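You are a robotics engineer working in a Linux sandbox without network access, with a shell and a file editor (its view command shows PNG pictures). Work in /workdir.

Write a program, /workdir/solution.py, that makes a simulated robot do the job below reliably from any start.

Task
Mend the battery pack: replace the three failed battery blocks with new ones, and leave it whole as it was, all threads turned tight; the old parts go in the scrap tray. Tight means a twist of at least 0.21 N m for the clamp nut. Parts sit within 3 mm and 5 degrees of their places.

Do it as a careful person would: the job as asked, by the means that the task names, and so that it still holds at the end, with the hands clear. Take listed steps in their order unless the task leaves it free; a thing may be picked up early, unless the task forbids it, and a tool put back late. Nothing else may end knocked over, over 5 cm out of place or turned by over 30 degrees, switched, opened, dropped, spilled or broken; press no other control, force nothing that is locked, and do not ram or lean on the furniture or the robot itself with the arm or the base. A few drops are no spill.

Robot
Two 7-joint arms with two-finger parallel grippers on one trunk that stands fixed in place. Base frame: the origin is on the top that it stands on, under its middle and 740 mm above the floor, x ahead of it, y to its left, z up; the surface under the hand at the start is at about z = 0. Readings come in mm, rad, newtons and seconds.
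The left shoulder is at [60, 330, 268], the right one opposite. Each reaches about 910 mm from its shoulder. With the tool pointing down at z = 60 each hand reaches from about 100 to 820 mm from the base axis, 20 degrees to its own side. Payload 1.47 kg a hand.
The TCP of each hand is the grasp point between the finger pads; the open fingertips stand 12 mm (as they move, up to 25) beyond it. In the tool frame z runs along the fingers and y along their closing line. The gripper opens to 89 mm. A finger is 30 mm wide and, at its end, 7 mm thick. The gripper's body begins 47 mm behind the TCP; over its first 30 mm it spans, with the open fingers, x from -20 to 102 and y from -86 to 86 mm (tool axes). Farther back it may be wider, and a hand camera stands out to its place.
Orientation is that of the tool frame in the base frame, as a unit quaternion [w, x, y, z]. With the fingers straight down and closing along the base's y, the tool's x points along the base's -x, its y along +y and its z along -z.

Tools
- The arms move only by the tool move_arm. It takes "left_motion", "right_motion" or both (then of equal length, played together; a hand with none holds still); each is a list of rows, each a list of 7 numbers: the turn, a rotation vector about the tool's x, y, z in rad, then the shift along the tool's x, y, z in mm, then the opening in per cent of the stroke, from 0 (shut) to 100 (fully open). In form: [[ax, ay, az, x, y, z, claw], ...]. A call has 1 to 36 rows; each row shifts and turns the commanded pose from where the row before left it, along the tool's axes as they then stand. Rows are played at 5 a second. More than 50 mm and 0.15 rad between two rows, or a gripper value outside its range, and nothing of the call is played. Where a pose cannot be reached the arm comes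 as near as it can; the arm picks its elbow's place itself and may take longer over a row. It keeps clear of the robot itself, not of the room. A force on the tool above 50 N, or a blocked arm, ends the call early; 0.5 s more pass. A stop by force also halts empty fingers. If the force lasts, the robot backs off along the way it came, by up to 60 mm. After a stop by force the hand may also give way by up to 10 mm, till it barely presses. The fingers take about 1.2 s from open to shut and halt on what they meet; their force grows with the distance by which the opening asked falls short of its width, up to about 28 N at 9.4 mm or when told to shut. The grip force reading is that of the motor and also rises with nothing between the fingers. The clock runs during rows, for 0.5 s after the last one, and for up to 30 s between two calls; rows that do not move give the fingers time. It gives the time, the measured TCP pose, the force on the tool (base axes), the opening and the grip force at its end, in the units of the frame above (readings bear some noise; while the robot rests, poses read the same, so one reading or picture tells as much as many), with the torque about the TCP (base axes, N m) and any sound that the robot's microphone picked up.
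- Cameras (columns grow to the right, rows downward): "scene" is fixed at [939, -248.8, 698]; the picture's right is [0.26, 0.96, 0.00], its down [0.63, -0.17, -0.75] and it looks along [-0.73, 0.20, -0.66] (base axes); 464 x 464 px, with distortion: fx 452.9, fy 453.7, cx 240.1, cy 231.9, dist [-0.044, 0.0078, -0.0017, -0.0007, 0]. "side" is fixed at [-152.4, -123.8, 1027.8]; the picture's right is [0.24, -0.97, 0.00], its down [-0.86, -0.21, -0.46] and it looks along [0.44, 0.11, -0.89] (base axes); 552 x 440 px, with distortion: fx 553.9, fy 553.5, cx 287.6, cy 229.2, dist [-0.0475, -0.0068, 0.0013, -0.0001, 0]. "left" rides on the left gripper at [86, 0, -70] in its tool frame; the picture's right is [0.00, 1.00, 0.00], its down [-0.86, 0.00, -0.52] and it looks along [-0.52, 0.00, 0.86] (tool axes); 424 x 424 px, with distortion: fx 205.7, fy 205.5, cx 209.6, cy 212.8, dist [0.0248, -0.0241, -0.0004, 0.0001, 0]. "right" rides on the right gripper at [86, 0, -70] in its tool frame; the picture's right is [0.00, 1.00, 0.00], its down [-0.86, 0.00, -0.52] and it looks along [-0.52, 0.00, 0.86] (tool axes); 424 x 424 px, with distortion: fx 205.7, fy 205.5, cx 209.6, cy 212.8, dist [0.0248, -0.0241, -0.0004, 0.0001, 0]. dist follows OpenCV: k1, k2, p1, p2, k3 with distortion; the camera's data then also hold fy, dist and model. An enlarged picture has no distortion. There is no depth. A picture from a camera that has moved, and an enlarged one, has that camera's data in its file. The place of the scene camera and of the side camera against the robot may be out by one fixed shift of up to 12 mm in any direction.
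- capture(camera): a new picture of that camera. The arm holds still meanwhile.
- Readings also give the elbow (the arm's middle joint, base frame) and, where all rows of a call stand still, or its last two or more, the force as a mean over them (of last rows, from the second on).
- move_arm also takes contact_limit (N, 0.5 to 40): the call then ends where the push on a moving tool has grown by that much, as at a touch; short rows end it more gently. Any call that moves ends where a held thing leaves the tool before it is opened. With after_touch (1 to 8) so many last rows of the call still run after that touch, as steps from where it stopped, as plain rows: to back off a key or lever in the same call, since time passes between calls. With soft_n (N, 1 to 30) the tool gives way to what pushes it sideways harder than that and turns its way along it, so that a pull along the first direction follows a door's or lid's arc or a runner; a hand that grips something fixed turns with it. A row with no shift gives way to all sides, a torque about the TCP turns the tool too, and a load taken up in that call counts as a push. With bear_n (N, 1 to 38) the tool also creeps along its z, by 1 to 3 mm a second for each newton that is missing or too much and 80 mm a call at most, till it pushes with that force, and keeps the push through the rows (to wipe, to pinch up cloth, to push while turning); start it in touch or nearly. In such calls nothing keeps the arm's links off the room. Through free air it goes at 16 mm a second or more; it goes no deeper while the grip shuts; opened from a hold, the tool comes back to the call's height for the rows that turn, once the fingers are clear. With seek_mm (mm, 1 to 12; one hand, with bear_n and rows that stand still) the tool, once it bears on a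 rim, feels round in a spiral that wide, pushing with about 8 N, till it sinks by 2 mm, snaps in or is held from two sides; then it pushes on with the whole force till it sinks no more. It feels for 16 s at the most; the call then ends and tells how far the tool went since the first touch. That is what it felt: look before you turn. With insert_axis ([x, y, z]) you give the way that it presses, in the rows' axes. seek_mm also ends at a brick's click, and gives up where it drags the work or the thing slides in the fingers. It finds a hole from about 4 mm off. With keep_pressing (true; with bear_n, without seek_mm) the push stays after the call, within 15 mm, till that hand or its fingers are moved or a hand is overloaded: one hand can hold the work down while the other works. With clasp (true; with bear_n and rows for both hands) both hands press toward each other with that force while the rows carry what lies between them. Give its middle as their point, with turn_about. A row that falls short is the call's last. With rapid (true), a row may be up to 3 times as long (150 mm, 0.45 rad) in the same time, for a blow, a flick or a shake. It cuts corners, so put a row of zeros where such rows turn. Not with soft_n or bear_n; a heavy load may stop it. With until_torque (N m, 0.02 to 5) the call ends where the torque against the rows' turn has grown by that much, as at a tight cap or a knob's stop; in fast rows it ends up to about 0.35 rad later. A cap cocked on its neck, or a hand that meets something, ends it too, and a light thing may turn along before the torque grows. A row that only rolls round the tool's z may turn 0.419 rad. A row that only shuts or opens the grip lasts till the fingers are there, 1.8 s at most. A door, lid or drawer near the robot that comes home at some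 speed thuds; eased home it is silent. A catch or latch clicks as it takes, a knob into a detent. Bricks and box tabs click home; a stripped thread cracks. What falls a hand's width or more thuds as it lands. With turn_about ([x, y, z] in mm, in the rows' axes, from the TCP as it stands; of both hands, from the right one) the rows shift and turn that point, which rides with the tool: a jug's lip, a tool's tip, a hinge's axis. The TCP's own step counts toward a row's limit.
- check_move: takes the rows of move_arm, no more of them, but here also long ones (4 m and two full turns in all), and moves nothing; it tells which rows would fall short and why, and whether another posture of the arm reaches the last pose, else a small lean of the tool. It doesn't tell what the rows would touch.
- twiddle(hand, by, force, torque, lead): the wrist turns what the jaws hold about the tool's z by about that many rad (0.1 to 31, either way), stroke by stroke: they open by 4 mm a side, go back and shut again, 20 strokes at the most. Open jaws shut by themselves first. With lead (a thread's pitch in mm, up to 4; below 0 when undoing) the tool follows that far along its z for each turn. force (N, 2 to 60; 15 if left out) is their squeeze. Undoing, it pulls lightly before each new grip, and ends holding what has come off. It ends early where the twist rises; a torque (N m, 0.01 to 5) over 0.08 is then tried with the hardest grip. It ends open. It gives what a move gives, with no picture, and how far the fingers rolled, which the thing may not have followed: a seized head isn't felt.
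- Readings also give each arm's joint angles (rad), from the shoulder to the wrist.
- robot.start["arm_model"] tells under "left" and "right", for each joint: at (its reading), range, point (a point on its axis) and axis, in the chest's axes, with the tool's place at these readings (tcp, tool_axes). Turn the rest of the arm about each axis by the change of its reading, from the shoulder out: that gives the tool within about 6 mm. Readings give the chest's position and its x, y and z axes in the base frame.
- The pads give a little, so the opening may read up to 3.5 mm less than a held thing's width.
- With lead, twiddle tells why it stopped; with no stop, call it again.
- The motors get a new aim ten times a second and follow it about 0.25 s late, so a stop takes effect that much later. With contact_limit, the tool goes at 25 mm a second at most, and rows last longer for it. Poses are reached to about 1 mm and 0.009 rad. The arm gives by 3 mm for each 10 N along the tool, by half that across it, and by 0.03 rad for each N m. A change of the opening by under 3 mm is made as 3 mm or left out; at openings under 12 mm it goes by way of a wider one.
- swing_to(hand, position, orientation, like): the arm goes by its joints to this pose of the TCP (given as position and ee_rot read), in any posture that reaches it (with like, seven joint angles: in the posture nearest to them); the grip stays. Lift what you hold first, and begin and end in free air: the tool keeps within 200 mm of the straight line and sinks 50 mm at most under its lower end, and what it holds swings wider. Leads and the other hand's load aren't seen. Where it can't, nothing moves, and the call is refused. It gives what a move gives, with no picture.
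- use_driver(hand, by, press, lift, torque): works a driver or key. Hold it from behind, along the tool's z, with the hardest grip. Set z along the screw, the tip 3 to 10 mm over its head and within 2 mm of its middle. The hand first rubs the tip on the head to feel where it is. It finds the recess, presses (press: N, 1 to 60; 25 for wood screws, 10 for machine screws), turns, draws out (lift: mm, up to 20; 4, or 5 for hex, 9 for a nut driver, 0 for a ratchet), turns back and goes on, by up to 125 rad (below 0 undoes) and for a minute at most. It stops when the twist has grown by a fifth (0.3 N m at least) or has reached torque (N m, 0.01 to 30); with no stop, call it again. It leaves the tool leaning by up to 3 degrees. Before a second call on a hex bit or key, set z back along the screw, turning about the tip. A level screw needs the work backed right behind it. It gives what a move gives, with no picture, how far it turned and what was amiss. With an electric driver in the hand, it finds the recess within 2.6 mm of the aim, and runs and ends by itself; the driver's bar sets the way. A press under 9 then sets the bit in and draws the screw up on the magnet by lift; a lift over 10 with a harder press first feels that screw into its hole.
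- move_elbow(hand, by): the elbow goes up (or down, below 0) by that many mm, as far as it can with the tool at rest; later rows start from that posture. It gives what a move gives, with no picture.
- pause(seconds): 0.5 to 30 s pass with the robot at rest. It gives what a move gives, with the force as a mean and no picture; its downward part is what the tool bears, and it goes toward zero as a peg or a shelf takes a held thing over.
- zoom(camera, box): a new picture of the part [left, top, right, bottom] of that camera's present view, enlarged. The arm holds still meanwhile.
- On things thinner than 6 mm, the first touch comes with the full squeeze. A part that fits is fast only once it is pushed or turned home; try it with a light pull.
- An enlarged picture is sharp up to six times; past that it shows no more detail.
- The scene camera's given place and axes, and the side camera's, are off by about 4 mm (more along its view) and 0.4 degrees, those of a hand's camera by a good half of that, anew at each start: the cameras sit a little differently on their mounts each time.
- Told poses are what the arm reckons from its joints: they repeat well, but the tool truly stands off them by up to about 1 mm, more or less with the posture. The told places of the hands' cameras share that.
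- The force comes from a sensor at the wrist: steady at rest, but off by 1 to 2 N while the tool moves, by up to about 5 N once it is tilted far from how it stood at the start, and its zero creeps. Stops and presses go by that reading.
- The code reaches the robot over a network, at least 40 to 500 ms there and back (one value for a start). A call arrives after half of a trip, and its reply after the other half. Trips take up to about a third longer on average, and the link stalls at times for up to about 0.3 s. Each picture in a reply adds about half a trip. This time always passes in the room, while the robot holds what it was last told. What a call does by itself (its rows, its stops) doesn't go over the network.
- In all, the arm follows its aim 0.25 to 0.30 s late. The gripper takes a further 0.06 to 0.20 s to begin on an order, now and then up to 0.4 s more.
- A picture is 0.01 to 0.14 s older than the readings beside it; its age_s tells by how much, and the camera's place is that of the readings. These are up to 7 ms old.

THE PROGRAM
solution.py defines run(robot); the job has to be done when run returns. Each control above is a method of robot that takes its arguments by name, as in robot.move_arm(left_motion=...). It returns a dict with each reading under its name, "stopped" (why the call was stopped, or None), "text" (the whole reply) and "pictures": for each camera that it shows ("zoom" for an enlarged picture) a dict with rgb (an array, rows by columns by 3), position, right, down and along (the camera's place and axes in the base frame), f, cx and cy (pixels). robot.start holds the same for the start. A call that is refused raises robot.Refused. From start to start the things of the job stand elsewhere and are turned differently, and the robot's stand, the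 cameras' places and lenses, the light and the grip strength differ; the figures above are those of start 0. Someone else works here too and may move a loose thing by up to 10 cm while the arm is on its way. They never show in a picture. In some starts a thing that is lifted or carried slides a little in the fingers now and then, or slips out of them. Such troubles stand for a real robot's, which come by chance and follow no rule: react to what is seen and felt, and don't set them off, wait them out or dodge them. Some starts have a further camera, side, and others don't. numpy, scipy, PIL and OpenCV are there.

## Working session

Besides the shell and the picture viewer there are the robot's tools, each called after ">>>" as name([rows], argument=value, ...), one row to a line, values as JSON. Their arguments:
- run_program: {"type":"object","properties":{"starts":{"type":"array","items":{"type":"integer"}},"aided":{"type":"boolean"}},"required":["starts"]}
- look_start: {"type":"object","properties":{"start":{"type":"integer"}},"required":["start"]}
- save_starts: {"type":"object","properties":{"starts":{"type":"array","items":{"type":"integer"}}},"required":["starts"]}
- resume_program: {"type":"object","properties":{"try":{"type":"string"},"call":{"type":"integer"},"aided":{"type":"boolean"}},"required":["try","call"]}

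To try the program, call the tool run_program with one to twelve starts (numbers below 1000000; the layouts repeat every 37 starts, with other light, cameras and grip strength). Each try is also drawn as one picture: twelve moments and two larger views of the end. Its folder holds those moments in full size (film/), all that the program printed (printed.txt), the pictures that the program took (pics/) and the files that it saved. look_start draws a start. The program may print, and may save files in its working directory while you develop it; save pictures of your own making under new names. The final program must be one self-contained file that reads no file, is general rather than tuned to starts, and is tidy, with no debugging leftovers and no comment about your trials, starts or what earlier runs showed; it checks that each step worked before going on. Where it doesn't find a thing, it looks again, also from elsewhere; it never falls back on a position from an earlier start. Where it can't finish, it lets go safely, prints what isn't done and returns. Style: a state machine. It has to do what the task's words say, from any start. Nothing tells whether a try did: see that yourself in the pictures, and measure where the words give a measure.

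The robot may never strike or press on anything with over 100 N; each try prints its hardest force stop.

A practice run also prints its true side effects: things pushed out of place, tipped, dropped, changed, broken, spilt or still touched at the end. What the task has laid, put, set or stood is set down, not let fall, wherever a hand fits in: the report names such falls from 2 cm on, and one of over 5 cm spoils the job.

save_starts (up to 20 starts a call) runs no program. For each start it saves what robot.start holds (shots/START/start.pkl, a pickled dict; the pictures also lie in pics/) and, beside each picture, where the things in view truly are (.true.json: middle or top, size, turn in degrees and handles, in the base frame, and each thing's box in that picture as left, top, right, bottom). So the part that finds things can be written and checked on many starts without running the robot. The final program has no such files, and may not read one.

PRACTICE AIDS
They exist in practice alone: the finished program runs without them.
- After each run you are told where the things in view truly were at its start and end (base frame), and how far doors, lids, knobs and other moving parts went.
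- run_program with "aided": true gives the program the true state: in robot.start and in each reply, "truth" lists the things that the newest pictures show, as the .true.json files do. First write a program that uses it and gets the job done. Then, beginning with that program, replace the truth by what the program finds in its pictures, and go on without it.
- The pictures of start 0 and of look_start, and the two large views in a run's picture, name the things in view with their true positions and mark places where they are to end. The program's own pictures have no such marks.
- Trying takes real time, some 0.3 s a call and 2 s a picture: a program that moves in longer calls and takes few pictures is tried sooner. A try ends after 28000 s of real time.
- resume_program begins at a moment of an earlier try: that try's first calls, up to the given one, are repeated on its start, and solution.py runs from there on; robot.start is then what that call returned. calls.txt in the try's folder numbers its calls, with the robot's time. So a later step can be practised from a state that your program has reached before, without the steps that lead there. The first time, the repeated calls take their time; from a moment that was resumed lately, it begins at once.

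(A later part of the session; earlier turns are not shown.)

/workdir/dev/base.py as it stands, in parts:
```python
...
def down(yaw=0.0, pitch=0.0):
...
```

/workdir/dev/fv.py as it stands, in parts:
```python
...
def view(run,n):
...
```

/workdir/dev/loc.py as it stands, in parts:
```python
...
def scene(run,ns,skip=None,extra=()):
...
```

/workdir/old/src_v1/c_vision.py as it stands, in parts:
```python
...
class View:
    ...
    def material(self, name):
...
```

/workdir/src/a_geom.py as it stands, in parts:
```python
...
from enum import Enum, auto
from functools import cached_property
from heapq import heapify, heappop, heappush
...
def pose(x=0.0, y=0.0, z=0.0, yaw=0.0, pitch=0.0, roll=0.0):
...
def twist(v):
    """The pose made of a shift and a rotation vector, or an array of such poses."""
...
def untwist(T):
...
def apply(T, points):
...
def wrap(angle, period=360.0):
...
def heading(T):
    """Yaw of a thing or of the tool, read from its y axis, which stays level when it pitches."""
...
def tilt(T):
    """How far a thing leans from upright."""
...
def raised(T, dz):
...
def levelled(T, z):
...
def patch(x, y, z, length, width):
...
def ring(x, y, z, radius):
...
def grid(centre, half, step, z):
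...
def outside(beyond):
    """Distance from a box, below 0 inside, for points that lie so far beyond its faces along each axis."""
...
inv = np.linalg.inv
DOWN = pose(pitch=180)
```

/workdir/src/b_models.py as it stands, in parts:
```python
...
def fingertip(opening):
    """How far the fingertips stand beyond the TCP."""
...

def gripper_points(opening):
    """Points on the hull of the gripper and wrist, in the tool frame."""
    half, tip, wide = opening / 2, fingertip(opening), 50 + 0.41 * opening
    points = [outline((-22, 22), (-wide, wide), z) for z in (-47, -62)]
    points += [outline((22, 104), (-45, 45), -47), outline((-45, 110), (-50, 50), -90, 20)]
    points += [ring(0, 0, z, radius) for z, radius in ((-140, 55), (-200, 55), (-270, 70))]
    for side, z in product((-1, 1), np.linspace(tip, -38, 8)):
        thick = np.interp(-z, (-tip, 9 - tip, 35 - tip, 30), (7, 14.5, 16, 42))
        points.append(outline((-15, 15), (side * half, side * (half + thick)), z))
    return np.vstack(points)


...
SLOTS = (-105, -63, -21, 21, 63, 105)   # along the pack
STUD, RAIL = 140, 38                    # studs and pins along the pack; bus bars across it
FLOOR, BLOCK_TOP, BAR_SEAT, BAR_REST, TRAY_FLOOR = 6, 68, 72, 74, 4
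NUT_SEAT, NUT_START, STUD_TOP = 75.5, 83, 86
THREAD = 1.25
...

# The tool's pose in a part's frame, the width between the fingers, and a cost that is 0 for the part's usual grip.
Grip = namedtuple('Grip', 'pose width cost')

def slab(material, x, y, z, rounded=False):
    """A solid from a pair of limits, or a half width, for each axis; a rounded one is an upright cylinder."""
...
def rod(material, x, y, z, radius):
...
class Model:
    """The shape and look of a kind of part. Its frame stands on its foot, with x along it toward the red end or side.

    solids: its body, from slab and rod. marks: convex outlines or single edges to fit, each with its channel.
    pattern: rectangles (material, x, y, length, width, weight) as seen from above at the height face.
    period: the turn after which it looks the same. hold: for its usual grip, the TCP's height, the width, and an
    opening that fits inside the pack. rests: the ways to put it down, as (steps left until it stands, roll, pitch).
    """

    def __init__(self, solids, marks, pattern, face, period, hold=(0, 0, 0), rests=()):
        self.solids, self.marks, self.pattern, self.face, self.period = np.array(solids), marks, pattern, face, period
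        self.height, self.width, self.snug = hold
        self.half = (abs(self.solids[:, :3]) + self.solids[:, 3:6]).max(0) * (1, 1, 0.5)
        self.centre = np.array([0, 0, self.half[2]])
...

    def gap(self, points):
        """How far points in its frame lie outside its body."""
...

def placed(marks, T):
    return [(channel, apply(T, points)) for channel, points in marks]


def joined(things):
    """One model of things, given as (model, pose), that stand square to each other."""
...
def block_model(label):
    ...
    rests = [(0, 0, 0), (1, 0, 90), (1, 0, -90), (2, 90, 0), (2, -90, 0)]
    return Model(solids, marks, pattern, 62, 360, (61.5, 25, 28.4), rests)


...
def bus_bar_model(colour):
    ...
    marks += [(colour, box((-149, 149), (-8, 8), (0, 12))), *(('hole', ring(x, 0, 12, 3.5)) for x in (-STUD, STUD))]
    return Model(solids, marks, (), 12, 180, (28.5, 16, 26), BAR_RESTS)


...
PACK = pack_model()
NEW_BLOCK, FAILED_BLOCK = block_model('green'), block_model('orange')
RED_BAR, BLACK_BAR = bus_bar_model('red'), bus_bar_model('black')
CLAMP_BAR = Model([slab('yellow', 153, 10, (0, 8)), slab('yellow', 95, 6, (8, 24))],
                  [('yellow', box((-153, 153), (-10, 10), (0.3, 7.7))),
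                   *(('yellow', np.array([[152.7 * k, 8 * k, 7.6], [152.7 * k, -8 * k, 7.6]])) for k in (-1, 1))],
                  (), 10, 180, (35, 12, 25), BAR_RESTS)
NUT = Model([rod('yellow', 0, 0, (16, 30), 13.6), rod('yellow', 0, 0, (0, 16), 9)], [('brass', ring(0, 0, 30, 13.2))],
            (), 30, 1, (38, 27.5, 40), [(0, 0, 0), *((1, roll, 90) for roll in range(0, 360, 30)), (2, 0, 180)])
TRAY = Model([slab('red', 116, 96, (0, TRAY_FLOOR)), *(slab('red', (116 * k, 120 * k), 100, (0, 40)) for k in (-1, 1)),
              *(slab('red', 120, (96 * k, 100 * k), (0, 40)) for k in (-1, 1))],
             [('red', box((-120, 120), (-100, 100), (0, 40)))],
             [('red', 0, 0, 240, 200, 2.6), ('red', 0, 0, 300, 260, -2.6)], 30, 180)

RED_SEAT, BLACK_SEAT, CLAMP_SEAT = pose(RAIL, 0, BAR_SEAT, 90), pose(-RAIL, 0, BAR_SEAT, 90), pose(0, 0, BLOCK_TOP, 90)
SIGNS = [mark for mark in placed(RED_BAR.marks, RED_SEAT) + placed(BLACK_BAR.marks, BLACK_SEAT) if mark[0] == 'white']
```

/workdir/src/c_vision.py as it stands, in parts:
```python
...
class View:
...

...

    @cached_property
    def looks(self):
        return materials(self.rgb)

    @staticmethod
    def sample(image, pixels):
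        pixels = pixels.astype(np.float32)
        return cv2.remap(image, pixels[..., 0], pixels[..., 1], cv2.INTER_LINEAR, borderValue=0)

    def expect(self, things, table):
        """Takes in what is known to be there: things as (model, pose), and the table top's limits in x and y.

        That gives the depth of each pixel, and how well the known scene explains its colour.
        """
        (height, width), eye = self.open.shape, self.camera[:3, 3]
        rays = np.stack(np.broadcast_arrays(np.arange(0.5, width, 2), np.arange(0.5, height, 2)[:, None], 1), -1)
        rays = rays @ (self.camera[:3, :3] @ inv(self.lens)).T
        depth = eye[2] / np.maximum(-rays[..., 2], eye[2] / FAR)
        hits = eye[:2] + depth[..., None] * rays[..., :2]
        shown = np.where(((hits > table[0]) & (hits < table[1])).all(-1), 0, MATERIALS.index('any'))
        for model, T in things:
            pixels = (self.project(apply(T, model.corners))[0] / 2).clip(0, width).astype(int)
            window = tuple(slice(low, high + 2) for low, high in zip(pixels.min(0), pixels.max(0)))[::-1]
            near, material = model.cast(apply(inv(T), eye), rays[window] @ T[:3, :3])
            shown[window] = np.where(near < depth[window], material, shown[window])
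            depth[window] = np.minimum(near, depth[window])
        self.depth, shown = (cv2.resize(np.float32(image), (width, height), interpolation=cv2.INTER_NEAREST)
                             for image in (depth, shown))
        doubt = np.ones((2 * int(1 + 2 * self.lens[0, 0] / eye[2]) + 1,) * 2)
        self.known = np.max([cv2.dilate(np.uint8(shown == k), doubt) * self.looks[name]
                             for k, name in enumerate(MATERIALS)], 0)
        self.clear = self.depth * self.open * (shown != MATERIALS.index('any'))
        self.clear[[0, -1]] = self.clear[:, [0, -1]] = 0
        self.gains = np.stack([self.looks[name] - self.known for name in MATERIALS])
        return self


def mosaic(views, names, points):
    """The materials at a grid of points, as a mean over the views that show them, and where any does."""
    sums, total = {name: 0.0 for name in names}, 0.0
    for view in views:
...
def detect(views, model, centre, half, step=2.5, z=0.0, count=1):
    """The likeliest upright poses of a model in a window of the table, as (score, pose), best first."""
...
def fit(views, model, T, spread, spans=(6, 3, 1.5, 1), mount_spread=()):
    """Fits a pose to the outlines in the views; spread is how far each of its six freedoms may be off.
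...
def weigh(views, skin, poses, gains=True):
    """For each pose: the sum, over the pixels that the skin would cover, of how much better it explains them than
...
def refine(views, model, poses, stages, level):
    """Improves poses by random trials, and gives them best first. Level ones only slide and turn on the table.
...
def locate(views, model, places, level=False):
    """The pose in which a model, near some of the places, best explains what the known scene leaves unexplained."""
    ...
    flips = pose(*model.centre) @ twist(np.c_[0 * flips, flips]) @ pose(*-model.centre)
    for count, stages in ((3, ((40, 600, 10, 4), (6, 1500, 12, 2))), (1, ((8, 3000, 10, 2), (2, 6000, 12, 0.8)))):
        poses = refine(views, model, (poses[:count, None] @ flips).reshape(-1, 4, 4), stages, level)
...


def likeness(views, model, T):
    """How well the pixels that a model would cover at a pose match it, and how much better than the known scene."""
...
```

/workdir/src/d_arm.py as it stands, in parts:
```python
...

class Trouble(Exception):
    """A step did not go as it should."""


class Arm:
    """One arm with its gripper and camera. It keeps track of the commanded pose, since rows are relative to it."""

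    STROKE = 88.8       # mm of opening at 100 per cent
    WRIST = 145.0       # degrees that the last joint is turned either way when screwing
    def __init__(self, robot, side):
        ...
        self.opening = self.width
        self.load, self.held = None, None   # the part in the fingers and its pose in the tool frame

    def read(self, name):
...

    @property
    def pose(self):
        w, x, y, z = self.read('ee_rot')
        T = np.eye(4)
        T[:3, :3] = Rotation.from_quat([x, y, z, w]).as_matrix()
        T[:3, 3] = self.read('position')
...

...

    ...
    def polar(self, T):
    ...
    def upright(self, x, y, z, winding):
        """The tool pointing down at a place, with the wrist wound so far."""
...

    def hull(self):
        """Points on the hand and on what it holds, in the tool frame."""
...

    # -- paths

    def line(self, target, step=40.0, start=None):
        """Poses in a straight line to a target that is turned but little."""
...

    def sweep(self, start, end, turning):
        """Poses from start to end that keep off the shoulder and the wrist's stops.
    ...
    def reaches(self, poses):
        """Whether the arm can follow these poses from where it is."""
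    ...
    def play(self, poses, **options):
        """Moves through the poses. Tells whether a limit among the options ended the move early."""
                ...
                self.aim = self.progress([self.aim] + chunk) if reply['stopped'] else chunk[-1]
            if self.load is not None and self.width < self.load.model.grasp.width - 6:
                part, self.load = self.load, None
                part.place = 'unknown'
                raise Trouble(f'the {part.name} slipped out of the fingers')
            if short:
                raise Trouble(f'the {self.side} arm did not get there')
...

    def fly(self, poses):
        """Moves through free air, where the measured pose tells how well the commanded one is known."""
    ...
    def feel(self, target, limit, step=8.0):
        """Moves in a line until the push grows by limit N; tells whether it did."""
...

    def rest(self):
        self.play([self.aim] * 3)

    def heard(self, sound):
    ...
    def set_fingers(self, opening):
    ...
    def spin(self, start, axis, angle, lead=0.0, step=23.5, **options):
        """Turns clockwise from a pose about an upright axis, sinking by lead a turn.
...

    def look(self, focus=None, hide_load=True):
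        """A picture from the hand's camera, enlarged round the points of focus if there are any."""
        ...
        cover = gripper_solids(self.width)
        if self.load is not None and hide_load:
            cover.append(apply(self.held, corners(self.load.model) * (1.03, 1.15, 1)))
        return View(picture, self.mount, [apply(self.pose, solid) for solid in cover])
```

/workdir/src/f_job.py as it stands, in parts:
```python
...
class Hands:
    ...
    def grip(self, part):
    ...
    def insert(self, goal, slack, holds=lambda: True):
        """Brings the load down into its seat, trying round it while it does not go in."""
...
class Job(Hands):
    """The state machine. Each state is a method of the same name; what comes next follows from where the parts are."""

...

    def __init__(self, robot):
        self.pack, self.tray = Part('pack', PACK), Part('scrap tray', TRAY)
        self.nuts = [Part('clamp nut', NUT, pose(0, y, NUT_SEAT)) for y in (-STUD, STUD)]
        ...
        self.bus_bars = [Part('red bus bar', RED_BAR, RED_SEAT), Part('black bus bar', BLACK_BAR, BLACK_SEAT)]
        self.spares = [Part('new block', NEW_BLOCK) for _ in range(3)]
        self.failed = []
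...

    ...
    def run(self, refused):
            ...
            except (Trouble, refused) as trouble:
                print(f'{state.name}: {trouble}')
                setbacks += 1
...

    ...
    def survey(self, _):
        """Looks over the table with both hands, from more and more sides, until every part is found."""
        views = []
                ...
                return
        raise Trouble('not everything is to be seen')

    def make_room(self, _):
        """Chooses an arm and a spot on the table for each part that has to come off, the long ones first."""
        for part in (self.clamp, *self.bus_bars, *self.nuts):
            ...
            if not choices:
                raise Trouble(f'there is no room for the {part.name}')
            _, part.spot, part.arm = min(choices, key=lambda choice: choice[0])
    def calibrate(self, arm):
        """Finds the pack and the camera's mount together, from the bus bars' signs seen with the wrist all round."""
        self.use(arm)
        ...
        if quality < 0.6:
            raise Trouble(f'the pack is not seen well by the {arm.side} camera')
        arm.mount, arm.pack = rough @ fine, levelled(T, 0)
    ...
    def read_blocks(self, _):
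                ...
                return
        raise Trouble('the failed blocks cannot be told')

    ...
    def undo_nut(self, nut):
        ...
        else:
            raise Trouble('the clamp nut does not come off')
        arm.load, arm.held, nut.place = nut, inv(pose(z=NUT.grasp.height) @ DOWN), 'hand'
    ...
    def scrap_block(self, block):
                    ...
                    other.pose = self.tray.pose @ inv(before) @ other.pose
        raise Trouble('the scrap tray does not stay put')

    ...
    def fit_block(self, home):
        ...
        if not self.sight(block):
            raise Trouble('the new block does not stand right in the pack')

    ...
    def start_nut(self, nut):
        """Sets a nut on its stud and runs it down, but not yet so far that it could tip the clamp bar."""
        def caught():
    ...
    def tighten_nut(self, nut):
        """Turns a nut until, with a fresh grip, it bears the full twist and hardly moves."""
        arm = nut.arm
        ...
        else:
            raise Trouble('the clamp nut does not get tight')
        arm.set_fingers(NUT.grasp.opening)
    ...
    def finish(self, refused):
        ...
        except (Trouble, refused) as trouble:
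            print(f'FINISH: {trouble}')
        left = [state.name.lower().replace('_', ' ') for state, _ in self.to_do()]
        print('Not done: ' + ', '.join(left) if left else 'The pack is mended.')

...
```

View /workdir/tmp/m.png

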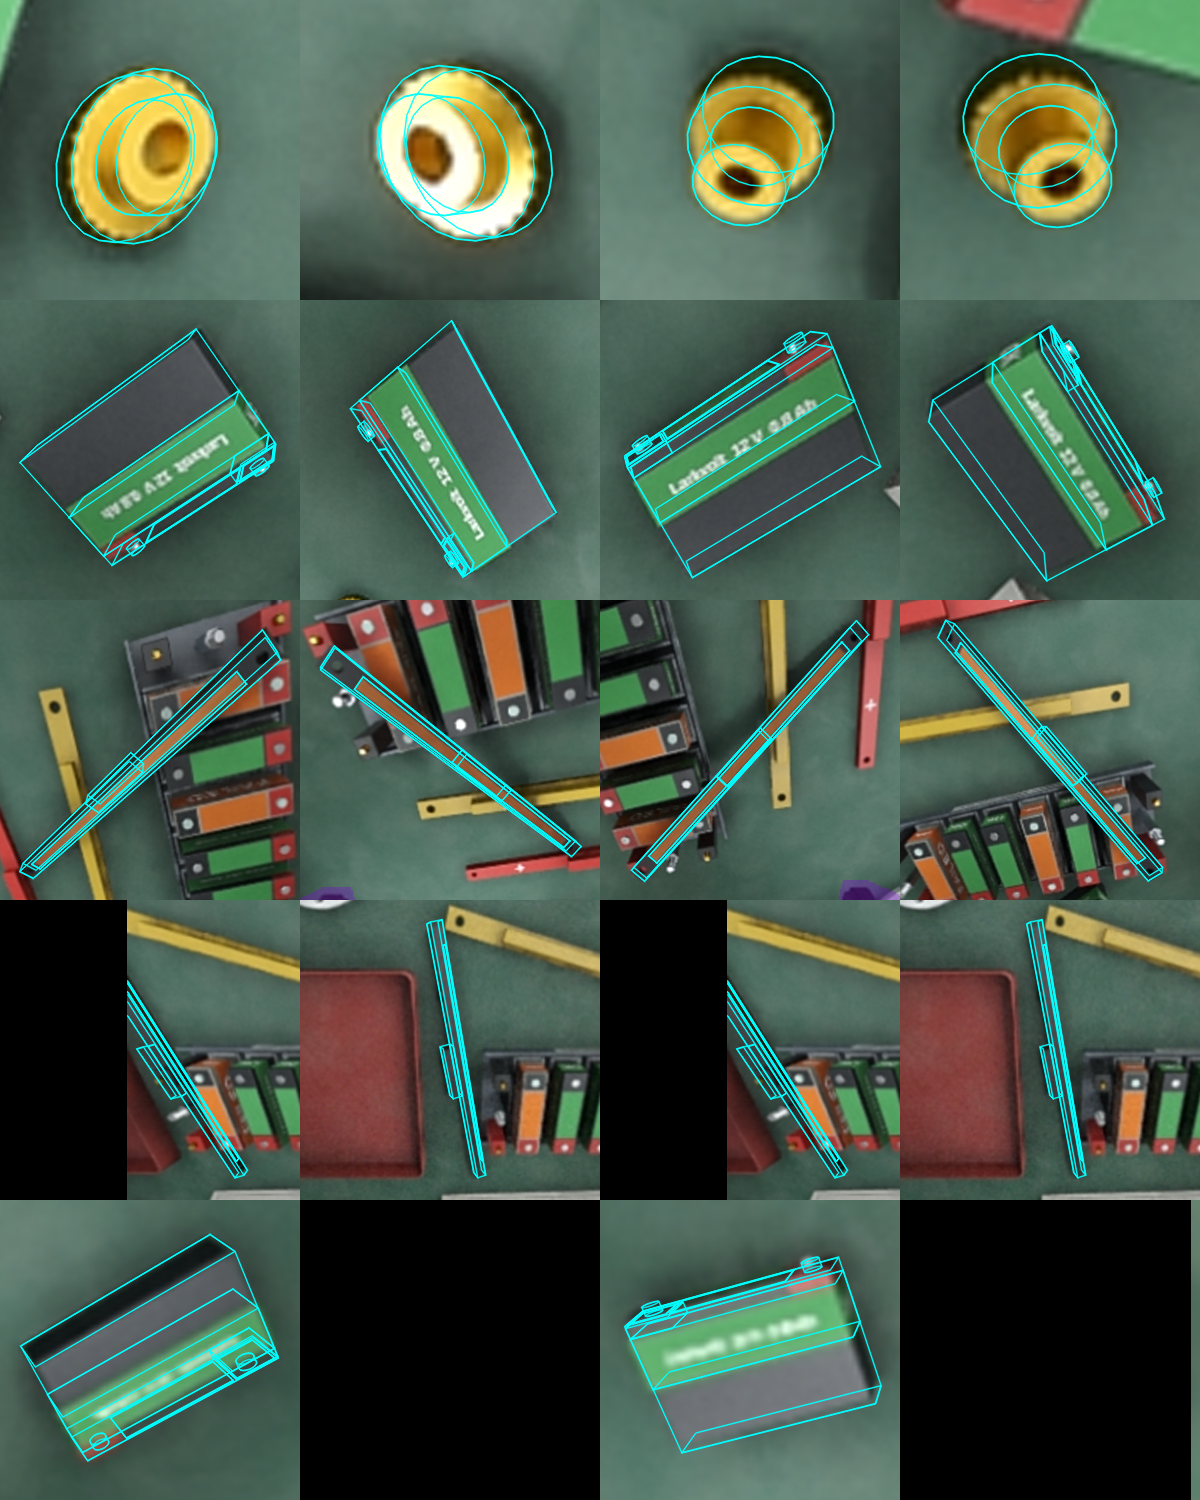

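```bash
cd /workdir && python - <<'E'
m=open('src/b_models.py').read()
a=m.index('    @cached_property\n    def skin'); b=m.index('def placed(')
m=m[:a]+'''    @cached_property
    def skin(self):
        """Points spread evenly over its surface in no order, as rows of place, normal times area, and material."""
        step, rows = np.sqrt((self.solids[:, 3:6].prod(1, keepdims=True) / self.solids[:, 3:6]).sum() / 700), []
        for solid, axis, side in product(self.solids, range(3), (-1, 1)):
            cells = [np.linspace(-1, 1, 2 * int(2 * half / step) + 3)[1::2] for half in solid[3:6]]
            cells[axis] = [side]
            unit = np.array(list(product(*cells)), float)
            normal = np.tile(side * np.eye(3)[axis], (len(unit), 1))
            area = 4 * solid[3:6].prod() / solid[3 + axis] / len(unit) * (np.pi / 4 if solid[6] else 1)
            if solid[6]:
                unit[:, :2] *= (abs(unit[:, :2]).max(1) / np.hypot(unit[:, 0], unit[:, 1] + 1e-9))[:, None]
                normal = normal if axis == 2 else unit * (1, 1, 0)
            points = solid[:3] + unit * solid[3:6]
            rows.append(np.c_[points, area * normal, np.full(len(unit), solid[7])][self.gap(points + 0.05 * normal) > 0])
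        return np.random.default_rng(0).permutation(np.vstack(rows))

    def stance(self, attitude):
        """Its pose when it lies in an attitude with its middle over the origin."""
        x, y, _ = apply(attitude, self.centre)
        return pose(-x, -y, -apply(attitude, self.skin[:, :3])[:, 2].min()) @ attitude

    @cached_property
    def usual_grips(self):
        return [Grip(pose(z=self.height, yaw=turn) @ DOWN, self.width, 0, [(0, np.eye(4))]) for turn in self.turns]

    @cached_property
    def other_grips(self):
        """All grips at which both pads meet enough of it, and with which it can be put down again."""
        closings = [pose(yaw=turn) for turn in self.turns] + [pose(roll=90), pose(roll=-90)]
        rests = [(steps, self.stance(attitude)) for steps, attitude in self.rests]
        areas, grips = np.linalg.norm(self.skin[:, 3:6], axis=1), []
        for closing, quarter, angle in product(closings, range(0, 360, 90), (0, 15, 35, 55, 75)):
            frame = pose(*self.centre) @ closing @ pose(pitch=quarter + angle)
            x, y, z = apply(inv(frame), self.skin[:, :3]).T
            for shift, depth in product((0, -6, 6, -12, 12, -24, 24, -60, 60, -110, 110), (9, 15, 21, 27)):
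                edge = np.minimum(15 - abs(x - shift), z[abs(x - shift) < 15].min(initial=999) + depth - z)
                if not (edge > 1).any():
                    continue
                low, high = y[edge > -2].min(), y[edge > -2].max()
                pads = [(edge > 1) & (abs(y - side) < 1.3) for side in (low, high)]
                area = min(areas[pad].sum() for pad in pads)
                if area > 40 and high - low < 70:
                    tip, lever = z[edge > 0].min() + depth, np.hypot(x[pads[0]].mean(), z[pads[0]].mean())
                    tool = frame @ pose(shift, (low + high) / 2, tip - fingertip(high - low))
                    hand = gripper_points(round(high - low) + 6)
                    fitting = [(steps, T) for steps, T in rests
                               if within_lean(T @ tool) and apply(T @ tool, hand)[:, 2].min() > (-9 if steps % 1 else 1)]
                    grips.append(Grip(tool, high - low, 10 + 4 * (25 + lever) / np.sqrt(area), fitting))
        return [grip for grip in grips if grip.rests]


'''+m[b:]
m=m.replace("""# The tool's pose in a part's frame, the width between the fingers, and a cost that is 0 for the part's usual grip.
Grip = namedtuple('Grip', 'pose width cost')""","""# The tool's pose in a part's frame, the width between the fingers, a cost that is 0 for the part's usual grip,
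# and the ways to put the part down with it, as (steps left until it stands, pose), the best first.
Grip = namedtuple('Grip', 'pose width cost rests')""")
m=m.replace("""    period: the turn after which it looks the same. hold: for its usual grip, the TCP's height, the width, and an
    opening that fits inside the pack. rests: the ways to put it down, as (steps left until it stands, roll, pitch).""","""    period: the turn after which it looks the same. hold: the TCP's height and the width at its usual grip.
    rests: the ways to put it down, as (steps left until it stands, roll, pitch).""")
m=m.replace("hold=(0, 0, 0)","hold=(0, 0)").replace("        self.height, self.width, self.snug = hold\n","        self.height, self.width = hold\n        self.turns = range(0, 360, 30 if period < 90 else 180)\n")
m=m.replace("(61.5, 25, 28.4)","(61.5, 25)").replace("(28.5, 16, 26)","(28.5, 16)").replace("(35, 12, 25)","(35, 12)").replace("(38, 27.5, 40)","(38, 27.5)")
m=m.replace("\nRED_SEAT,","COLUMN = Model([rod('any', 0, 0, (0, 400), 62)], (), (), 0, 1)\n\nRED_SEAT,")
open('src/b_models.py','w').write(m)
g=open('src/a_geom.py').read()
g=g.replace("from functools import cached_property","from functools import cache, cached_property")
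g=g.replace("def gripper_points(opening):","@cache\ndef gripper_points(opening):")
g+='''

def within_lean(tool):
    """Whether the tool points down steeply enough for the arm; it can lean farther with its camera on top."""
    return tool[2, 2] < -0.54 and tool[2, 0] > -0.62


def backed(tool, distance):
    """The tool's pose after backing off as straight up as the plane of its pads allows."""
    way = np.array([0, 0, 1]) - tool[2, 1] * tool[:3, 1]
    return pose(*distance * way / np.linalg.norm(way)) @ tool
'''
open('src/a_geom.py','w').write(g)
s=open('src/c_vision.py').read()
s=s.replace("(2, 6000, 12, 0.8)","(3, None, 12, 0.8)")
open('src/c_vision.py','w').write(s)
E
python dev/loc.py; python - <<'E'
import sys; sys.path.insert(0,'/workdir/dev')
from loc import *
from collections import Counter
for n in ('NEW_BLOCK','RED_BAR','CLAMP_BAR','NUT','TRAY','PACK'):
    m=globals()[n]; t=time.time(); print(n,len(m.skin),round(time.time()-t,2),end=' ')
    if m.width: g=m.other_grips; print(len(g),Counter(x.rests[0][0] for x in g),round(time.time()-t,2),end='')
    print()
for run,ns,m,c in [('017_start3',range(16,20),NEW_BLOCK,(438,335)),('016_start3',range(47,55),NEW_BLOCK,(400,300))]:
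    things,ts=scene(run,ns); vs=[view(run,n).expect(things,((-100,-590),(640,590))) for n in ns]
    T=locate(vs,m,np.concatenate([grid(c,(200,200),6,z).reshape(-1,3) for z in range(6,125,10)]))
    print([likeness(vs,m,T@pose(yaw=y)) for y in (0,180)], weigh(vs,m.skin[m.skin[:,6]==2],np.array([T,T@pose(yaw=180)]),False))
E
```

```text
017_start3 0.2s 0.4s [502.96 403.53  16.14] tilt 179 gain 0.87 match 0.89 [([504.0, 404.0, 15.0], 180)]
017_start3 0.1s 0.4s [504.88 292.59  13.64] tilt 88 gain 0.72 match 0.85 [([506.0, 294.0, 13.0], 90), ([504.0, 404.0, 15.0], 180)]
017_start3 0.2s 0.4s [279.17  41.21  47.46] tilt 159 gain 0.43 match 0.79 [([506.0, 294.0, 13.0], 90), ([281.0, 43.0, 48.0], 157), ([504.0, 404.0, 15.0], 180)]
015_start0 0.1s 0.2s [ 276.76 -193.97   12.56] tilt 2 gain 0.69 match 0.81 [([284.0, -198.0, 8.0], 90)]
016_start3 0.3s 0.7s [333.44 407.49  12.84] tilt 90 gain 0.46 match 0.73 [([335.0, 409.0, 13.0], 90)]
NEW_BLOCK 3442 0.01 1716 Counter({1: 1046, 0: 358, 2: 312}) 1.18
RED_BAR 4557 0.0 1214 Counter({1.5: 400, 0.5: 300, 0: 294, 1: 220}) 1.5
CLAMP_BAR 5154 0.0 1212 Counter({0.5: 396, 1.5: 304, 1: 268, 0: 244}) 1.37
NUT 5160 0.0 2964 Counter({1: 1512, 0: 1032, 2: 420}) 2.82
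TRAY 5702 0.01 
PACK 5448 0.03 
[(np.float64(0.8499436862520248), np.float64(0.7214721713887802)), (np.float64(0.8100757150424871), np.float64(0.6780370432387334))] (array([0.01, 0.  ]), array([0.01, 0.01], dtype=float32))
[(np.float64(0.7267878431115653), np.float64(0.463340325842978)), (np.float64(0.710848403425194), np.float64(0.44515740423742967))] (array([0., 0.]), array([0., 0.], dtype=float32))
```

```bash
cd /workdir && for r in 015_start0 015_start3 016_start3; do echo $r; grep -E "===|HELD|FIT measure" runs/$r/log.txt | awk '/===/{print substr($0,1,40);next} {print substr($0,1,170)}' | grep -B1 -E "HELD|===" | grep -v "^--" | grep -vE "survey|calib|make_room" | cut -c1-150 | head -36; done
```

```text
015_start0
=== undo_nut clamp nut call 26 t 59
   FIT measure_load v16 NUT q0.55 d[-0.01  0.1   4.65 -0.   -1.6   0.  ] err[ 1.14 -1.22 -1.15] dyaw0.0 tilt0 
   HELD [-0.62  0.11 38.35  0.   -1.6  -0.  ] change [ 0.62  0.11 -0.35 -0.   -1.6   0.  ]
=== undo_nut clamp nut call 74 t 158
   FIT measure_load v19 NUT q0.45 d[ 0.   -0.13  5.48 -0.   -1.63  0.  ] err[-0.86  2.61 -2.01] dyaw0.0 tilt0 
=== recover clamp nut call 118 t 258
   FIT measure_load v20 NUT q0.56 d[-0.02  0.06  4.36  0.   -1.76 -0.  ] err[-0.09  2.32 -1.14] dyaw0.0 tilt0 
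   HELD [-0.61  0.07 38.56 -0.   -1.66  0.  ] change [ 0.61  0.07 -0.56  0.   -1.66 -0.  ]
=== lift_bar clamp bar call 127 t 270
   FIT measure_load v23 CLAMP_BAR q0.55 d[-0.   -0.01 -0.33 -0.    0.67  0.01] err[ 0.86 -0.6  -5.33] dyaw-0.3 tilt0 
   HELD [-0.41  0.04 34.07 -0.08 -0.26  0.  ] change [ 0.06  0.04  0.43 -0.   -0.18 -0.  ]
   FIT measure_load v24 CLAMP_BAR q0.47 d[ 0.   -0.1   1.15 -0.   -0.25  0.08] err[ 0.93 -0.52 -8.52] dyaw-0.2 tilt0 
   HELD [-0.36  0.19 34.2  -0.08 -0.12  0.13] change [-0.05  0.15 -0.13  0.    0.14 -0.13]
=== lift_bar red bus bar call 144 t 295
   FIT measure_load v27 RED_BAR q0.88 d[-0.06  0.31  9.74  0.   -0.24 -0.04] err[ 0.47 -0.04 -0.26] dyaw-0.0 tilt0 
   HELD [ 0.13  0.31 27.82 -0.16  0.22  0.03] change [-0.14  0.31  0.87  0.    0.22 -0.04]
   FIT measure_load v28 RED_BAR q0.93 d[ 0.34  0.43  3.7   0.   -0.07 -0.04] err[-0.61  0.74  0.48] dyaw-0.1 tilt0 
   HELD [-0.15  0.72 38.39 -0.16  0.46  0.08] change [  0.31   0.38 -10.56   0.     0.24  -0.04]
=== lift_bar black bus bar call 161 t 32
   FIT measure_load v31 BLACK_BAR q0.78 d[ 0.16 -0.09  0.19  0.    0.04  0.13] err[-0.19 -0.63  0.19] dyaw-0.0 tilt0 
   HELD [ 0.36 -0.09 27.11 -0.    0.2  -0.13] change [ 0.15 -0.09  0.19  0.    0.04  0.13]
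=== recover black bus bar call 173 t 340
=== read_blocks  call 178 t 354
=== scrap_block failed block call 180 t 
   FIT measure_load v37 FAILED_BLOCK q0.80 d[ 0.02 -0.69 -0.34  0.01 -0.34  0.15] err[-0.38  0.75 -0.54] dyaw0.1 tilt0 
   HELD [ 0.35 -0.68 62.44  0.1  -0.34 -0.15] change [ 0.29 -0.68 -0.34  0.01 -0.34  0.15]
=== scrap_block failed block call 197 t 
   FIT measure_load v41 FAILED_BLOCK q0.83 d[-0.04 -0.5   2.2   0.01  0.12 -0.02] err[-0.35 -0.85  0.  ] dyaw0.1 tilt0 
   HELD [  -2.37    0.43   61.95    3.15   -0.17 -179.85] change [-1.88 -0.43 -0.84  0.01  2.24 -0.12]
=== recover failed block call 211 t 415
   FIT measure_load v42 FAILED_BLOCK q0.92 d[-0.    0.56  3.12 -0.01 -0.96  0.2 ] err[ 0.05 -0.46 -0.68] dyaw-0.5 tilt1 
   HELD [ -3.38  -0.12  61.7   -4.98   0.17 179.85] change [-1.02  0.55  0.22 -0.01  1.17  0.2 ]
=== scrap_block failed block call 220 t 
   FIT measure_load v47 FAILED_BLOCK q0.53 d[ 0.01  0.1   1.38 -0.   -2.8  -0.  ] err[-1.07  0.26 -3.1 ] dyaw0.1 tilt0 
   HELD [ -2.92  -0.02  59.55  -3.61   0.07 179.89] change [-1.87  0.02  1.65  0.    2.2   0.08]
   FIT measure_load v48 FAILED_BLOCK q0.98 d[ 0.03  0.32  2.79 -0.01 -0.75  0.2 ] err[ 0.4   0.48 -0.33] dyaw0.2 tilt1 
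015_start3
=== undo_nut clamp nut call 26 t 52
   FIT measure_load v16 NUT q0.61 d[-0.    0.21  4.14  0.   -1.43 -0.  ] err[ 0.8  -0.61 -0.85] dyaw0.0 tilt0 
   HELD [-0.54  0.22 38.77 -0.   -1.47  0.  ] change [ 0.54  0.22 -0.77  0.   -1.47 -0.  ]
=== undo_nut clamp nut call 80 t 150
   FIT measure_load v19 NUT q0.60 d[ 0.01  0.03  5.52  0.   -1.26  0.  ] err[-1.54 -0.03 -0.38] dyaw0.0 tilt0 
   HELD [-0.52  0.02 37.48 -0.   -1.26 -0.  ] change [ 0.52  0.02  0.52  0.   -1.26  0.  ]
=== lift_bar clamp bar call 129 t 248
   FIT measure_load v22 CLAMP_BAR q0.49 d[-0.   -0.01 -0.8  -0.    0.81  0.01] err[-0.89  0.1  -5.8 ] dyaw-0.1 tilt0 
   HELD [ 0.57  0.   41.2  -0.16  0.81 -0.01] change [-0.29 -0.01 -5.8  -0.    0.81  0.01]
   FIT measure_load v23 CLAMP_BAR q0.71 d[ 0.    0.    0.36 -0.    0.01 -0.  ] err[-0.23  0.03 -5.94] dyaw0.1 tilt1 
   HELD [ 0.57  0.   40.84 -0.16  0.83 -0.01] change [-0.    0.    0.36 -0.    0.01 -0.  ]
=== lift_bar red bus bar call 146 t 270
   FIT measure_load v26 RED_BAR q0.43 d[ 0.03 -0.05  5.04  0.    1.03 -0.02] err[-0.59  0.7  -4.96] dyaw0.1 tilt0 
   HELD [ 0.69 -0.12 27.64  0.08  0.15  0.09] change [ 0.07 -0.12  0.56 -0.    0.23 -0.09]
   FIT measure_load v27 RED_BAR q0.44 d[-0.04  0.11  5.26 -0.    1.13 -0.09] err[ 0.05  0.58 -4.39] dyaw-0.3 tilt0 
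   HELD [ 0.6   0.17 28.32  0.08 -0.17  0.05] change [ 0.09  0.29 -0.68  0.   -0.32  0.03]
=== lift_bar black bus bar call 163 t 29
   FIT measure_load v30 BLACK_BAR q0.46 d[ 0.01  0.39  1.44  0.    0.15 -0.07] err[ 0.42  0.17 -3.56] dyaw-0.1 tilt0 
   HELD [-0.07  0.32 26.2   0.24 -0.63  0.04] change [ 0.    0.31  2.2   0.   -0.55 -0.04]
   FIT measure_load v31 BLACK_BAR q0.44 d[ 0.02 -0.17 -1.45 -0.    0.51  0.22] err[ 0.44  0.11 -4.05] dyaw0.5 tilt1 
   HELD [-0.45 -0.02 28.13  0.24 -1.28 -0.12] change [ 0.36 -0.33 -1.93 -0.   -0.65  0.16]
=== read_blocks  call 181 t 318
=== scrap_block failed block call 183 t 
   FIT measure_load v36 FAILED_BLOCK q0.79 d[ 0.09 -0.16  0.03  0.    0.38  0.22] err[ 0.41 -0.53 -0.37] dyaw0.1 tilt0 
   HELD [ 0.14 -0.15 61.67 -0.    0.27 -0.22] change [-0.22 -0.15  0.03  0.    0.38  0.22]
=== scrap_block failed block call 199 t 
=== recover failed block call 206 t 358
=== recover  call 223 t 414
=== recover  call 241 t 480
016_start3
=== scrap_block failed block call 183 t 
   FIT measure_load v3 FAILED_BLOCK q0.79 d[ 0.03 -0.08  4.04  0.    0.12  0.09] err[0.66 0.46 0.04] dyaw0.3 tilt0 
   HELD [ 0.11 -0.07 61.35 -0.12  0.01 -0.09] change [-0.07 -0.07  0.05  0.    0.12  0.09]
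=== scrap_block failed block call 199 t 
=== recover failed block call 206 t 358
=== scrap_block failed block call 208 t 
   FIT measure_load v9 FAILED_BLOCK q0.73 d[-0.02 -0.03  4.06  0.   -0.05  0.16] err[ 0.2   0.45 -0.54] dyaw0.0 tilt0 
   HELD [  0.12   0.04  62.13  -0.46  -0.54 179.83] change [ 0.02 -0.04  0.08  0.   -0.05  0.16]
=== scrap_block failed block call 224 t 
=== recover failed block call 237 t 401
   FIT measure_load v14 FAILED_BLOCK q0.88 d[-0.03 -0.61  7.39  0.01 -0.25  0.07] err[-0.56  0.03 -1.11] dyaw-0.0 tilt0 
   HELD [-0.39 -0.6  61.97  0.1   0.11 -0.07] change [ 0.16 -0.6  -0.56  0.01 -0.24  0.07]
=== scrap_block failed block call 249 t 
=== recover failed block call 264 t 450
   FIT measure_load v22 FAILED_BLOCK q0.88 d[ 0.03 -0.34  3.92  0.01  0.16  0.14] err[1.23 0.12 0.23] dyaw0.1 tilt0 
   HELD [ 0.85 -0.33 65.34 -0.14  0.27 -0.14] change [-0.11 -0.34 -4.04  0.01  0.17  0.14]
=== scrap_block failed block call 276 t 
   FIT measure_load v29 FAILED_BLOCK q0.81 d[ 0.04 -0.55  4.22  0.01  0.18  0.11] err[ 0.38 -0.89  0.32] dyaw-0.0 tilt0 
   HELD [ 0.71 -0.54 60.86  0.1   0.2  -0.11] change [-0.12 -0.54  0.24  0.01  0.19  0.11]
=== fit_block  call 294 t 501
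   FIT measure_load v35 NEW_BLOCK q0.72 d[ 0.01 -0.58  2.77  0.01  0.   -0.2 ] err[-0.82  0.52 -1.03] dyaw-0.3 tilt0 
   HELD [  -0.58    0.58   66.64    0.16   -0.09 -179.78] change [ 0.01 -0.57 -5.15  0.01  0.01 -0.22]
=== fit_block  call 316 t 533
   FIT measure_load v39 NEW_BLOCK q0.72 d[-0.04 -0.59  4.59  0.01 -0.16 -0.22] err[-1.05 -0.62  0.29] dyaw-0.2 tilt0 
   HELD [   0.19    0.59   65.16   -0.25   -0.38 -179.78] change [ 0.09 -0.58 -3.36  0.01 -0.15 -0.22]
=== fit_block  call 331 t 553
   FIT measure_load v43 NEW_BLOCK q0.49 d[ 0.   -0.36  0.3   0.01  0.08  0.03] err[-1.03  0.4   0.41] dyaw0.0 tilt0 
   HELD [ -3.02   0.35  63.12  23.35   0.31 178.48] change [-0.06 -0.35  0.3   0.01  0.08  0.03]
=== recover  call 357 t 591
=== recover  call 375 t 650
=== recover  call 393 t 715
```

```bash
cd /workdir && grep -l "snap" runs/*/log.txt runs/*/printed.txt 2>/dev/null; for f in $(grep -l "snap" runs/*/log.txt runs/*/printed.txt 2>/dev/null | tail -2); do echo $f; grep -B5 -A1 "snap" $f | cut -c1-230 | head -18; done; grep -n "bear\|press" dev/e8.py dev/e9.py dev/e10.py dev/x3.py | cut -c1-220
```

```text
runs/011_start1/log.txt
runs/011_start1/log.txt
   T red bus bar [403.0, 40.0, 85.0] -90.0 0 [73.0, 97.0]
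641.8 l bear{'bear_n': 20} p[402.7  40.  109.6] yaw90.0 dp[ 0.   0.  -0.1] dr[0. 0. 0.] F[-5.98, 7.12, 19.32] T[0.03, 0.09, 0.06] w14.0 g27.8 ['stops so far: 2, the hardest at 50 N']
   T red bus bar [403.0, 40.0, 85.0] -90.0 0 [73.0, 97.0]
643.5 l bear{'bear_n': 25} p[402.7  40.  109.5] yaw90.0 dp[ 0.   0.  -0.1] dr[-0.   -2.83  0.  ] F[-7.03, 9.23, 24.33] T[0.07, 0.15, 0.06] w14.0 g28.2 ['stops so far: 2, the hardest at 50 N']
   T red bus bar [403.0, 40.0, 85.0] -90.0 0 [73.0, 97.0]
645.2 l bear{'bear_n': 30} p[402.5  40.4 108.7] yaw90.0 dp[-0.2  0.4 -0.8] dr[0. 0. 0.] F[-8.81, 12.21, 29.26] T[0.38, 0.25, 0.08] w14.0 g27.9 ['heard: snap', 'stops so far: 2, the hardest at 50 N']
   T red bus bar [403.0, 40.0, 84.0] -90.0 0 [72.0, 96.0]
dev/e10.py:19:        L.play([[0]*6]*5,'bear',bear_n=f); t=get(b,name,[x+v,y],'left')
```

```bash
cd /workdir && python - <<'E'
s=open('src/d_arm.py').read()
s=s.replace('''    """A step did not go as it should."""

''','''    """A step did not go as it should."""


class Slip(Trouble):
    """A part fell out of the fingers."""

''')
s=s.replace("        self.load, self.held = None, None   # the part in the fingers and its pose in the tool frame\n",
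"        self.grip = None                # the grip that it has on a part, or is about to take\n        self.load, self.held = None, None   # the part in the fingers and its pose in the tool frame\n")
a=s.index("    def hull(self):"); b=s.index("    # -- paths")
s=s[:a]+'''    def takes(self, T):
        """Whether a pose of the tool lies within the arm's range and the wrist's."""
        return within_lean(T) and 20 < self.winding(T) < 335 and 130 < self.polar(T)[0] < 720

    def hull(self):
        """Points on the hand and on what it holds, also where that may have slid to, in the tool frame."""
        points = gripper_points(round(max(self.width, self.opening)))
        if self.load is None:
            return points
        load = apply(self.held, self.load.model.skin[:200, :3])
        return np.r_[points, load, load + (0, 0, SLIDE - 4)]

'''+s[b:]
s=s.replace('''            if self.load is not None and self.width < self.load.model.grasp.width - 6:
                part, self.load = self.load, None
                part.place = 'unknown'
                raise Trouble(f'the {part.name} slipped out of the fingers')
''','''            if self.load is not None and (self.width < 6 or 'left the tool' in reply['text']):
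                part = self.unload('astray')
                part.lost, self.aim, self.landings = True, self.pose, 0
                raise Slip(f'the {part.name} slipped out of the fingers')
''')
s=s.replace('''    def rest(self):
        self.play([self.aim] * 3)
''','''    def bear(self, poses, force):
        """Moves through the poses while it pushes along the tool with a force."""
        self.play(poses, bear_n=force)
        self.aim, self.landings = self.pose, 0

    def unload(self, place):
        part, self.load = self.load, None
        part.place, part.pose = place, self.pose @ self.held
        return part
''')
s=s.replace("def look(self, focus=None, hide_load=True):","def look(self, focus=None):")
s=s.replace('''        if self.load is not None and hide_load:
            cover.append(apply(self.held, corners(self.load.model) * (1.03, 1.15, 1)))
''','''        if self.load is not None:
            load = apply(self.held, self.load.model.corners * (1.03, 1.15, 1))
            cover.append(np.r_[load, load + (0, 0, SLIDE - 4)])
''')
s=s.replace('''    @property
    def force(self):
        return np.array(self.readings.get(f'{self.side}_mean force', self.read('ft_force')), float)

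''','')
s=s.replace("class Trouble(","SLIDE = 14.0    # how far a part may have slid down in the fingers\n\n\nclass Trouble(",1)
open('src/d_arm.py','w').write(s.rstrip()+'\n')
E
cat > src/e_bench.py <<'E'


# ---------------------------------------------------------------- the bench

SAFE_HEIGHT = 80.0      # above whatever may stand on the table unseen


class Part:
    """A thing on the bench. Its place is 'pack', 'table', 'tray', 'hand' or, if it lies any other way, 'astray'."""

    def __init__(self, name, model, home=None):
        self.name, self.model = name, model
        self.place, self.pose = None, None
        self.lost = True        # it has to be looked for
        self.home = home        # where it belongs, in the pack's frame
        self.arm = None         # the arm that takes it off the pack
        self.spot = None        # room on the table that is kept for it
        self.fast = True        # turned tight
        self.failures = []      # grips that did not work


def gap(points, things):
    """How far each point is from the nearest of some things, given as (model, pose); below 0 inside."""
    gaps = np.full(points.shape[:-1], 150.0)
    for model, T in things:
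        local = apply(inv(T), points)
        apart = outside(abs(local - model.centre) - model.half)
        near = apart < np.minimum(gaps, 20)
        apart[near] = model.gap(local[near])
        gaps = np.minimum(gaps, apart)
    return gaps


def clearance(tool, points, things):
    """The least gap that points on the tool have on its way in to a pose."""
    return gap(np.array([apply(backed(tool, way), points) for way in (0, 12, 30, 60, 110)]), things).min()


def best_opening(tool, width, things):
    """The opening that leaves the fingers most room round a part that is among the things, as (room, opening)."""
    openings = [round(width + extra, 1) for extra in (3.4, 6, 11, 20)]
    return max(((min(clearance(tool, gripper_points(opening), things), 9), opening) for opening in openings),
               key=lambda choice: choice[0])


def alike(a, b, distance, angle):
    between = untwist(inv(a) @ b)
    return np.linalg.norm(between[:3]) < distance and np.linalg.norm(between[3:]) < angle


class Bench:
    """What stands on the table, for keeping clear of it and for finding room and grips."""

    CELL = 5.0

    def __init__(self, parts, arms):
        self.parts = parts
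        self.fixtures = [(COLUMN, pose(*at)) for at in ((0, 0), *(arm.shoulder for arm in arms))]
        self.floor = grid((350, 0), (350, 650), self.CELL, 0)
        self.bare = np.zeros(self.floor.shape[:2])      # distance to anything that is not table top
        self.top = np.array([[0, -650], [700, 650]])    # limits of the table top

    def chart(self, views, pack):
        """Maps the table top, and the leaflet that leans behind the pack."""
        maps = mosaic(views, ('table', 'white'), self.floor)[0]
        table = cv2.blur(maps['table'], (3, 3)) > 0.5
        self.bare = self.CELL * distance_transform_edt(np.pad(table, 1))[1:-1, 1:-1]
        inner = self.floor[self.bare > 20, :2]
        self.top = np.array([inner.min(0) - 15, inner.max(0) + 15])
        paper = self.floor[cv2.morphologyEx(np.uint8(maps['white'] > 0.5), cv2.MORPH_OPEN, np.ones((3, 7))) > 0]
        paper = paper[(paper[:, 0] > pack[0, 3] + 75) & (abs(paper[:, 1] - pack[1, 3]) < 400)]
        feet = []
        for yaw in range(-30, 31) if len(paper) else ():
            x, y, _ = apply(pose(yaw=-yaw), paper).T
            foot = y[x < x.min() + 10]
            feet.append((len(foot), pose(yaw=yaw) @ pose(x.min(), (foot.min() + foot.max()) / 2, pitch=22)))
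        if feet:
            self.fixtures.append((LEAFLET, max(feet, key=lambda foot: foot[0])[1] @ pose(LEAFLET.half[0], 0, -80)))

    def things(self, *skip):
        """The model and pose of all that is known, but for the parts and places to skip."""
        return self.fixtures + [(part.model, part.pose) for part in self.parts
                                if not part.lost and part not in skip and part.place not in (*skip, 'hand')]

    def grasps(self, part, T, arms, rank):
        """Ways to take a part that lies at T, the best first, as (arm, grip, opening); rank prices an arm and grip."""
        things = self.things(part) + [(part.model, T)]

        def priced(grips):
            for (number, grip), arm in product(enumerate(grips), arms):
                tool = T @ grip.pose
                if tool[2, 2] < -0.5 and arm.takes(tool):
                    failed = sum(alike(grip.pose, other.pose, 12, 25) for other in part.failures)
                    cost = (rank(arm, grip) + grip.cost + 60 * failed + abs(arm.polar(tool)[0] - 420) / 30
                            + 15 * (1 + tool[2, 2]) + abs(arm.winding(tool) - arm.winding(arm.aim)) / 60)
                    yield cost, (grip.cost, number, arm.side), arm, grip, None

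        queue = [(45, (), None, None, None), *priced(part.model.usual_grips)]
        heapify(queue)
        while queue:
            cost, key, arm, grip, opening = heappop(queue)
            if arm is None:
                for entry in priced(part.model.other_grips):
                    heappush(queue, (entry[0] + cost, *entry[1:]))
            elif opening is not None:
                yield arm, grip, opening
            else:
                tool = T @ grip.pose
                points = apply(tool, gripper_points(round(grip.width + 3.4, 1)))
                if points[:, 2].min() > 1.5 and gap(points, things).min() > -0.8:
                    room, opening = best_opening(tool, grip.width, things)
                    low = apply(tool, gripper_points(opening))[:, 2].min()
                    if room > -0.8 and low > 1.5:
                        heappush(queue, (cost + 60 / (room + 1.2) + 10 / low, key, arm, grip, opening))

    def free_spots(self, arm, part, rest, grip, tray=None):
        """Poses in which an arm can lay a part on the bare table or in the tray, as (cost, pose), the best first."""
        things = self.things(part)
        kept = [(other.model, other.spot) for other in self.parts if other is not part and other.spot is not None]
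        frame, floor, bare, others = np.eye(4), self.floor, self.bare, things + kept
        if tray:
            frame, floor = raised(tray.pose, TRAY_FLOOR), grid((0, 0), TRAY.half[:2], self.CELL, 0)
            bare, others = (TRAY.half - 4 - abs(floor))[..., :2].min(-1), self.things(part, tray)
        places = apply(frame, floor)
        room = np.float32(np.min([bare, *(gap(places + (0, 0, z), others) for z in (8, 45))], 0))
        x, y = np.moveaxis(places[..., :2] - arm.shoulder, -1, 0)
        radius, half = np.hypot(x, y), abs(apply(rest, part.model.corners)).max(0)[:2]
        offsets, spots = grid((0, 0), (half.max() + 10,) * 2, self.CELL, 0), {}
        leaning = 1 + (rest @ grip)[2, 2]
        for yaw in range(0, 360, 90 if tray else 15):
            margin = cv2.erode(room, np.uint8((abs(offsets @ pose(yaw=yaw)[:3, :3])[..., :2] <= half + 1).all(-1)))
            winding = arm.sign * (heading(frame @ pose(yaw=yaw) @ rest @ grip) - np.degrees(np.arctan2(y, x))) % 360
            cost = (np.linalg.norm(places - part.pose[:3, 3], axis=-1) / 20 + abs(radius - 410) * (0.05 + leaning)
                    + abs(winding - arm.winding(part.pose @ grip)) / 30
                    - (np.linalg.norm(floor, axis=-1) / 2 if tray else np.minimum(margin, 50)))
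            usable = (margin > 12) & (radius > (160 if tray else 235)) & (radius < 600) & (abs(winding - 180) < 140)
            for i, j in sorted(np.argwhere(usable), key=lambda at: -cost[at[0], at[1]]):
                spots[yaw, i // 12, j // 12] = cost[i, j], *floor[i, j], yaw
        hand = gripper_points(round(part.model.width + 11))
        hull = np.r_[hand, apply(inv(grip), part.model.skin[:200, :3])]
        for cost, *spot in sorted(spots.values()):
            T = frame @ pose(*spot) @ rest
            if clearance(T @ grip, hull, others) > 10 and (not tray or clearance(T @ grip, hand, things) > 1):
                yield cost, T

    def hover(self, arm, T):
        """The nearest pose back from T at which the hand can move sideways."""
        ways, hull = np.arange(0, 200, 6.0), arm.hull()
        points = np.array([apply(backed(T, way), hull) for way in ways])
        gaps = gap(points, self.things()).min(1)
        blocked = (gaps < min(12, gaps[-1] - 1)) | (points[..., 2].min(1) < SAFE_HEIGHT)
        return backed(T, ways[blocked].max(initial=-6) + 6)

    def route(self, arm, target):
        """Poses to a target in free air: up as far as needed, across, and down."""
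        hull, things, ends = arm.hull(), self.things(), (arm.aim, target)
        margin = min(8, *(gap(apply(T, hull), things).min() - 1 for T in ends))
        lowest = max(max(T[2, 3], SAFE_HEIGHT + T[2, 3] - apply(T, hull)[:, 2].min()) for T in ends)
        for height, turning in product(np.arange(lowest, lowest + 330, 20), ((0, 1), (0, 0.4), (0.6, 1))):
            start, end = (raised(T, height - T[2, 3]) for T in ends)
            way = arm.sweep(start, end, turning)
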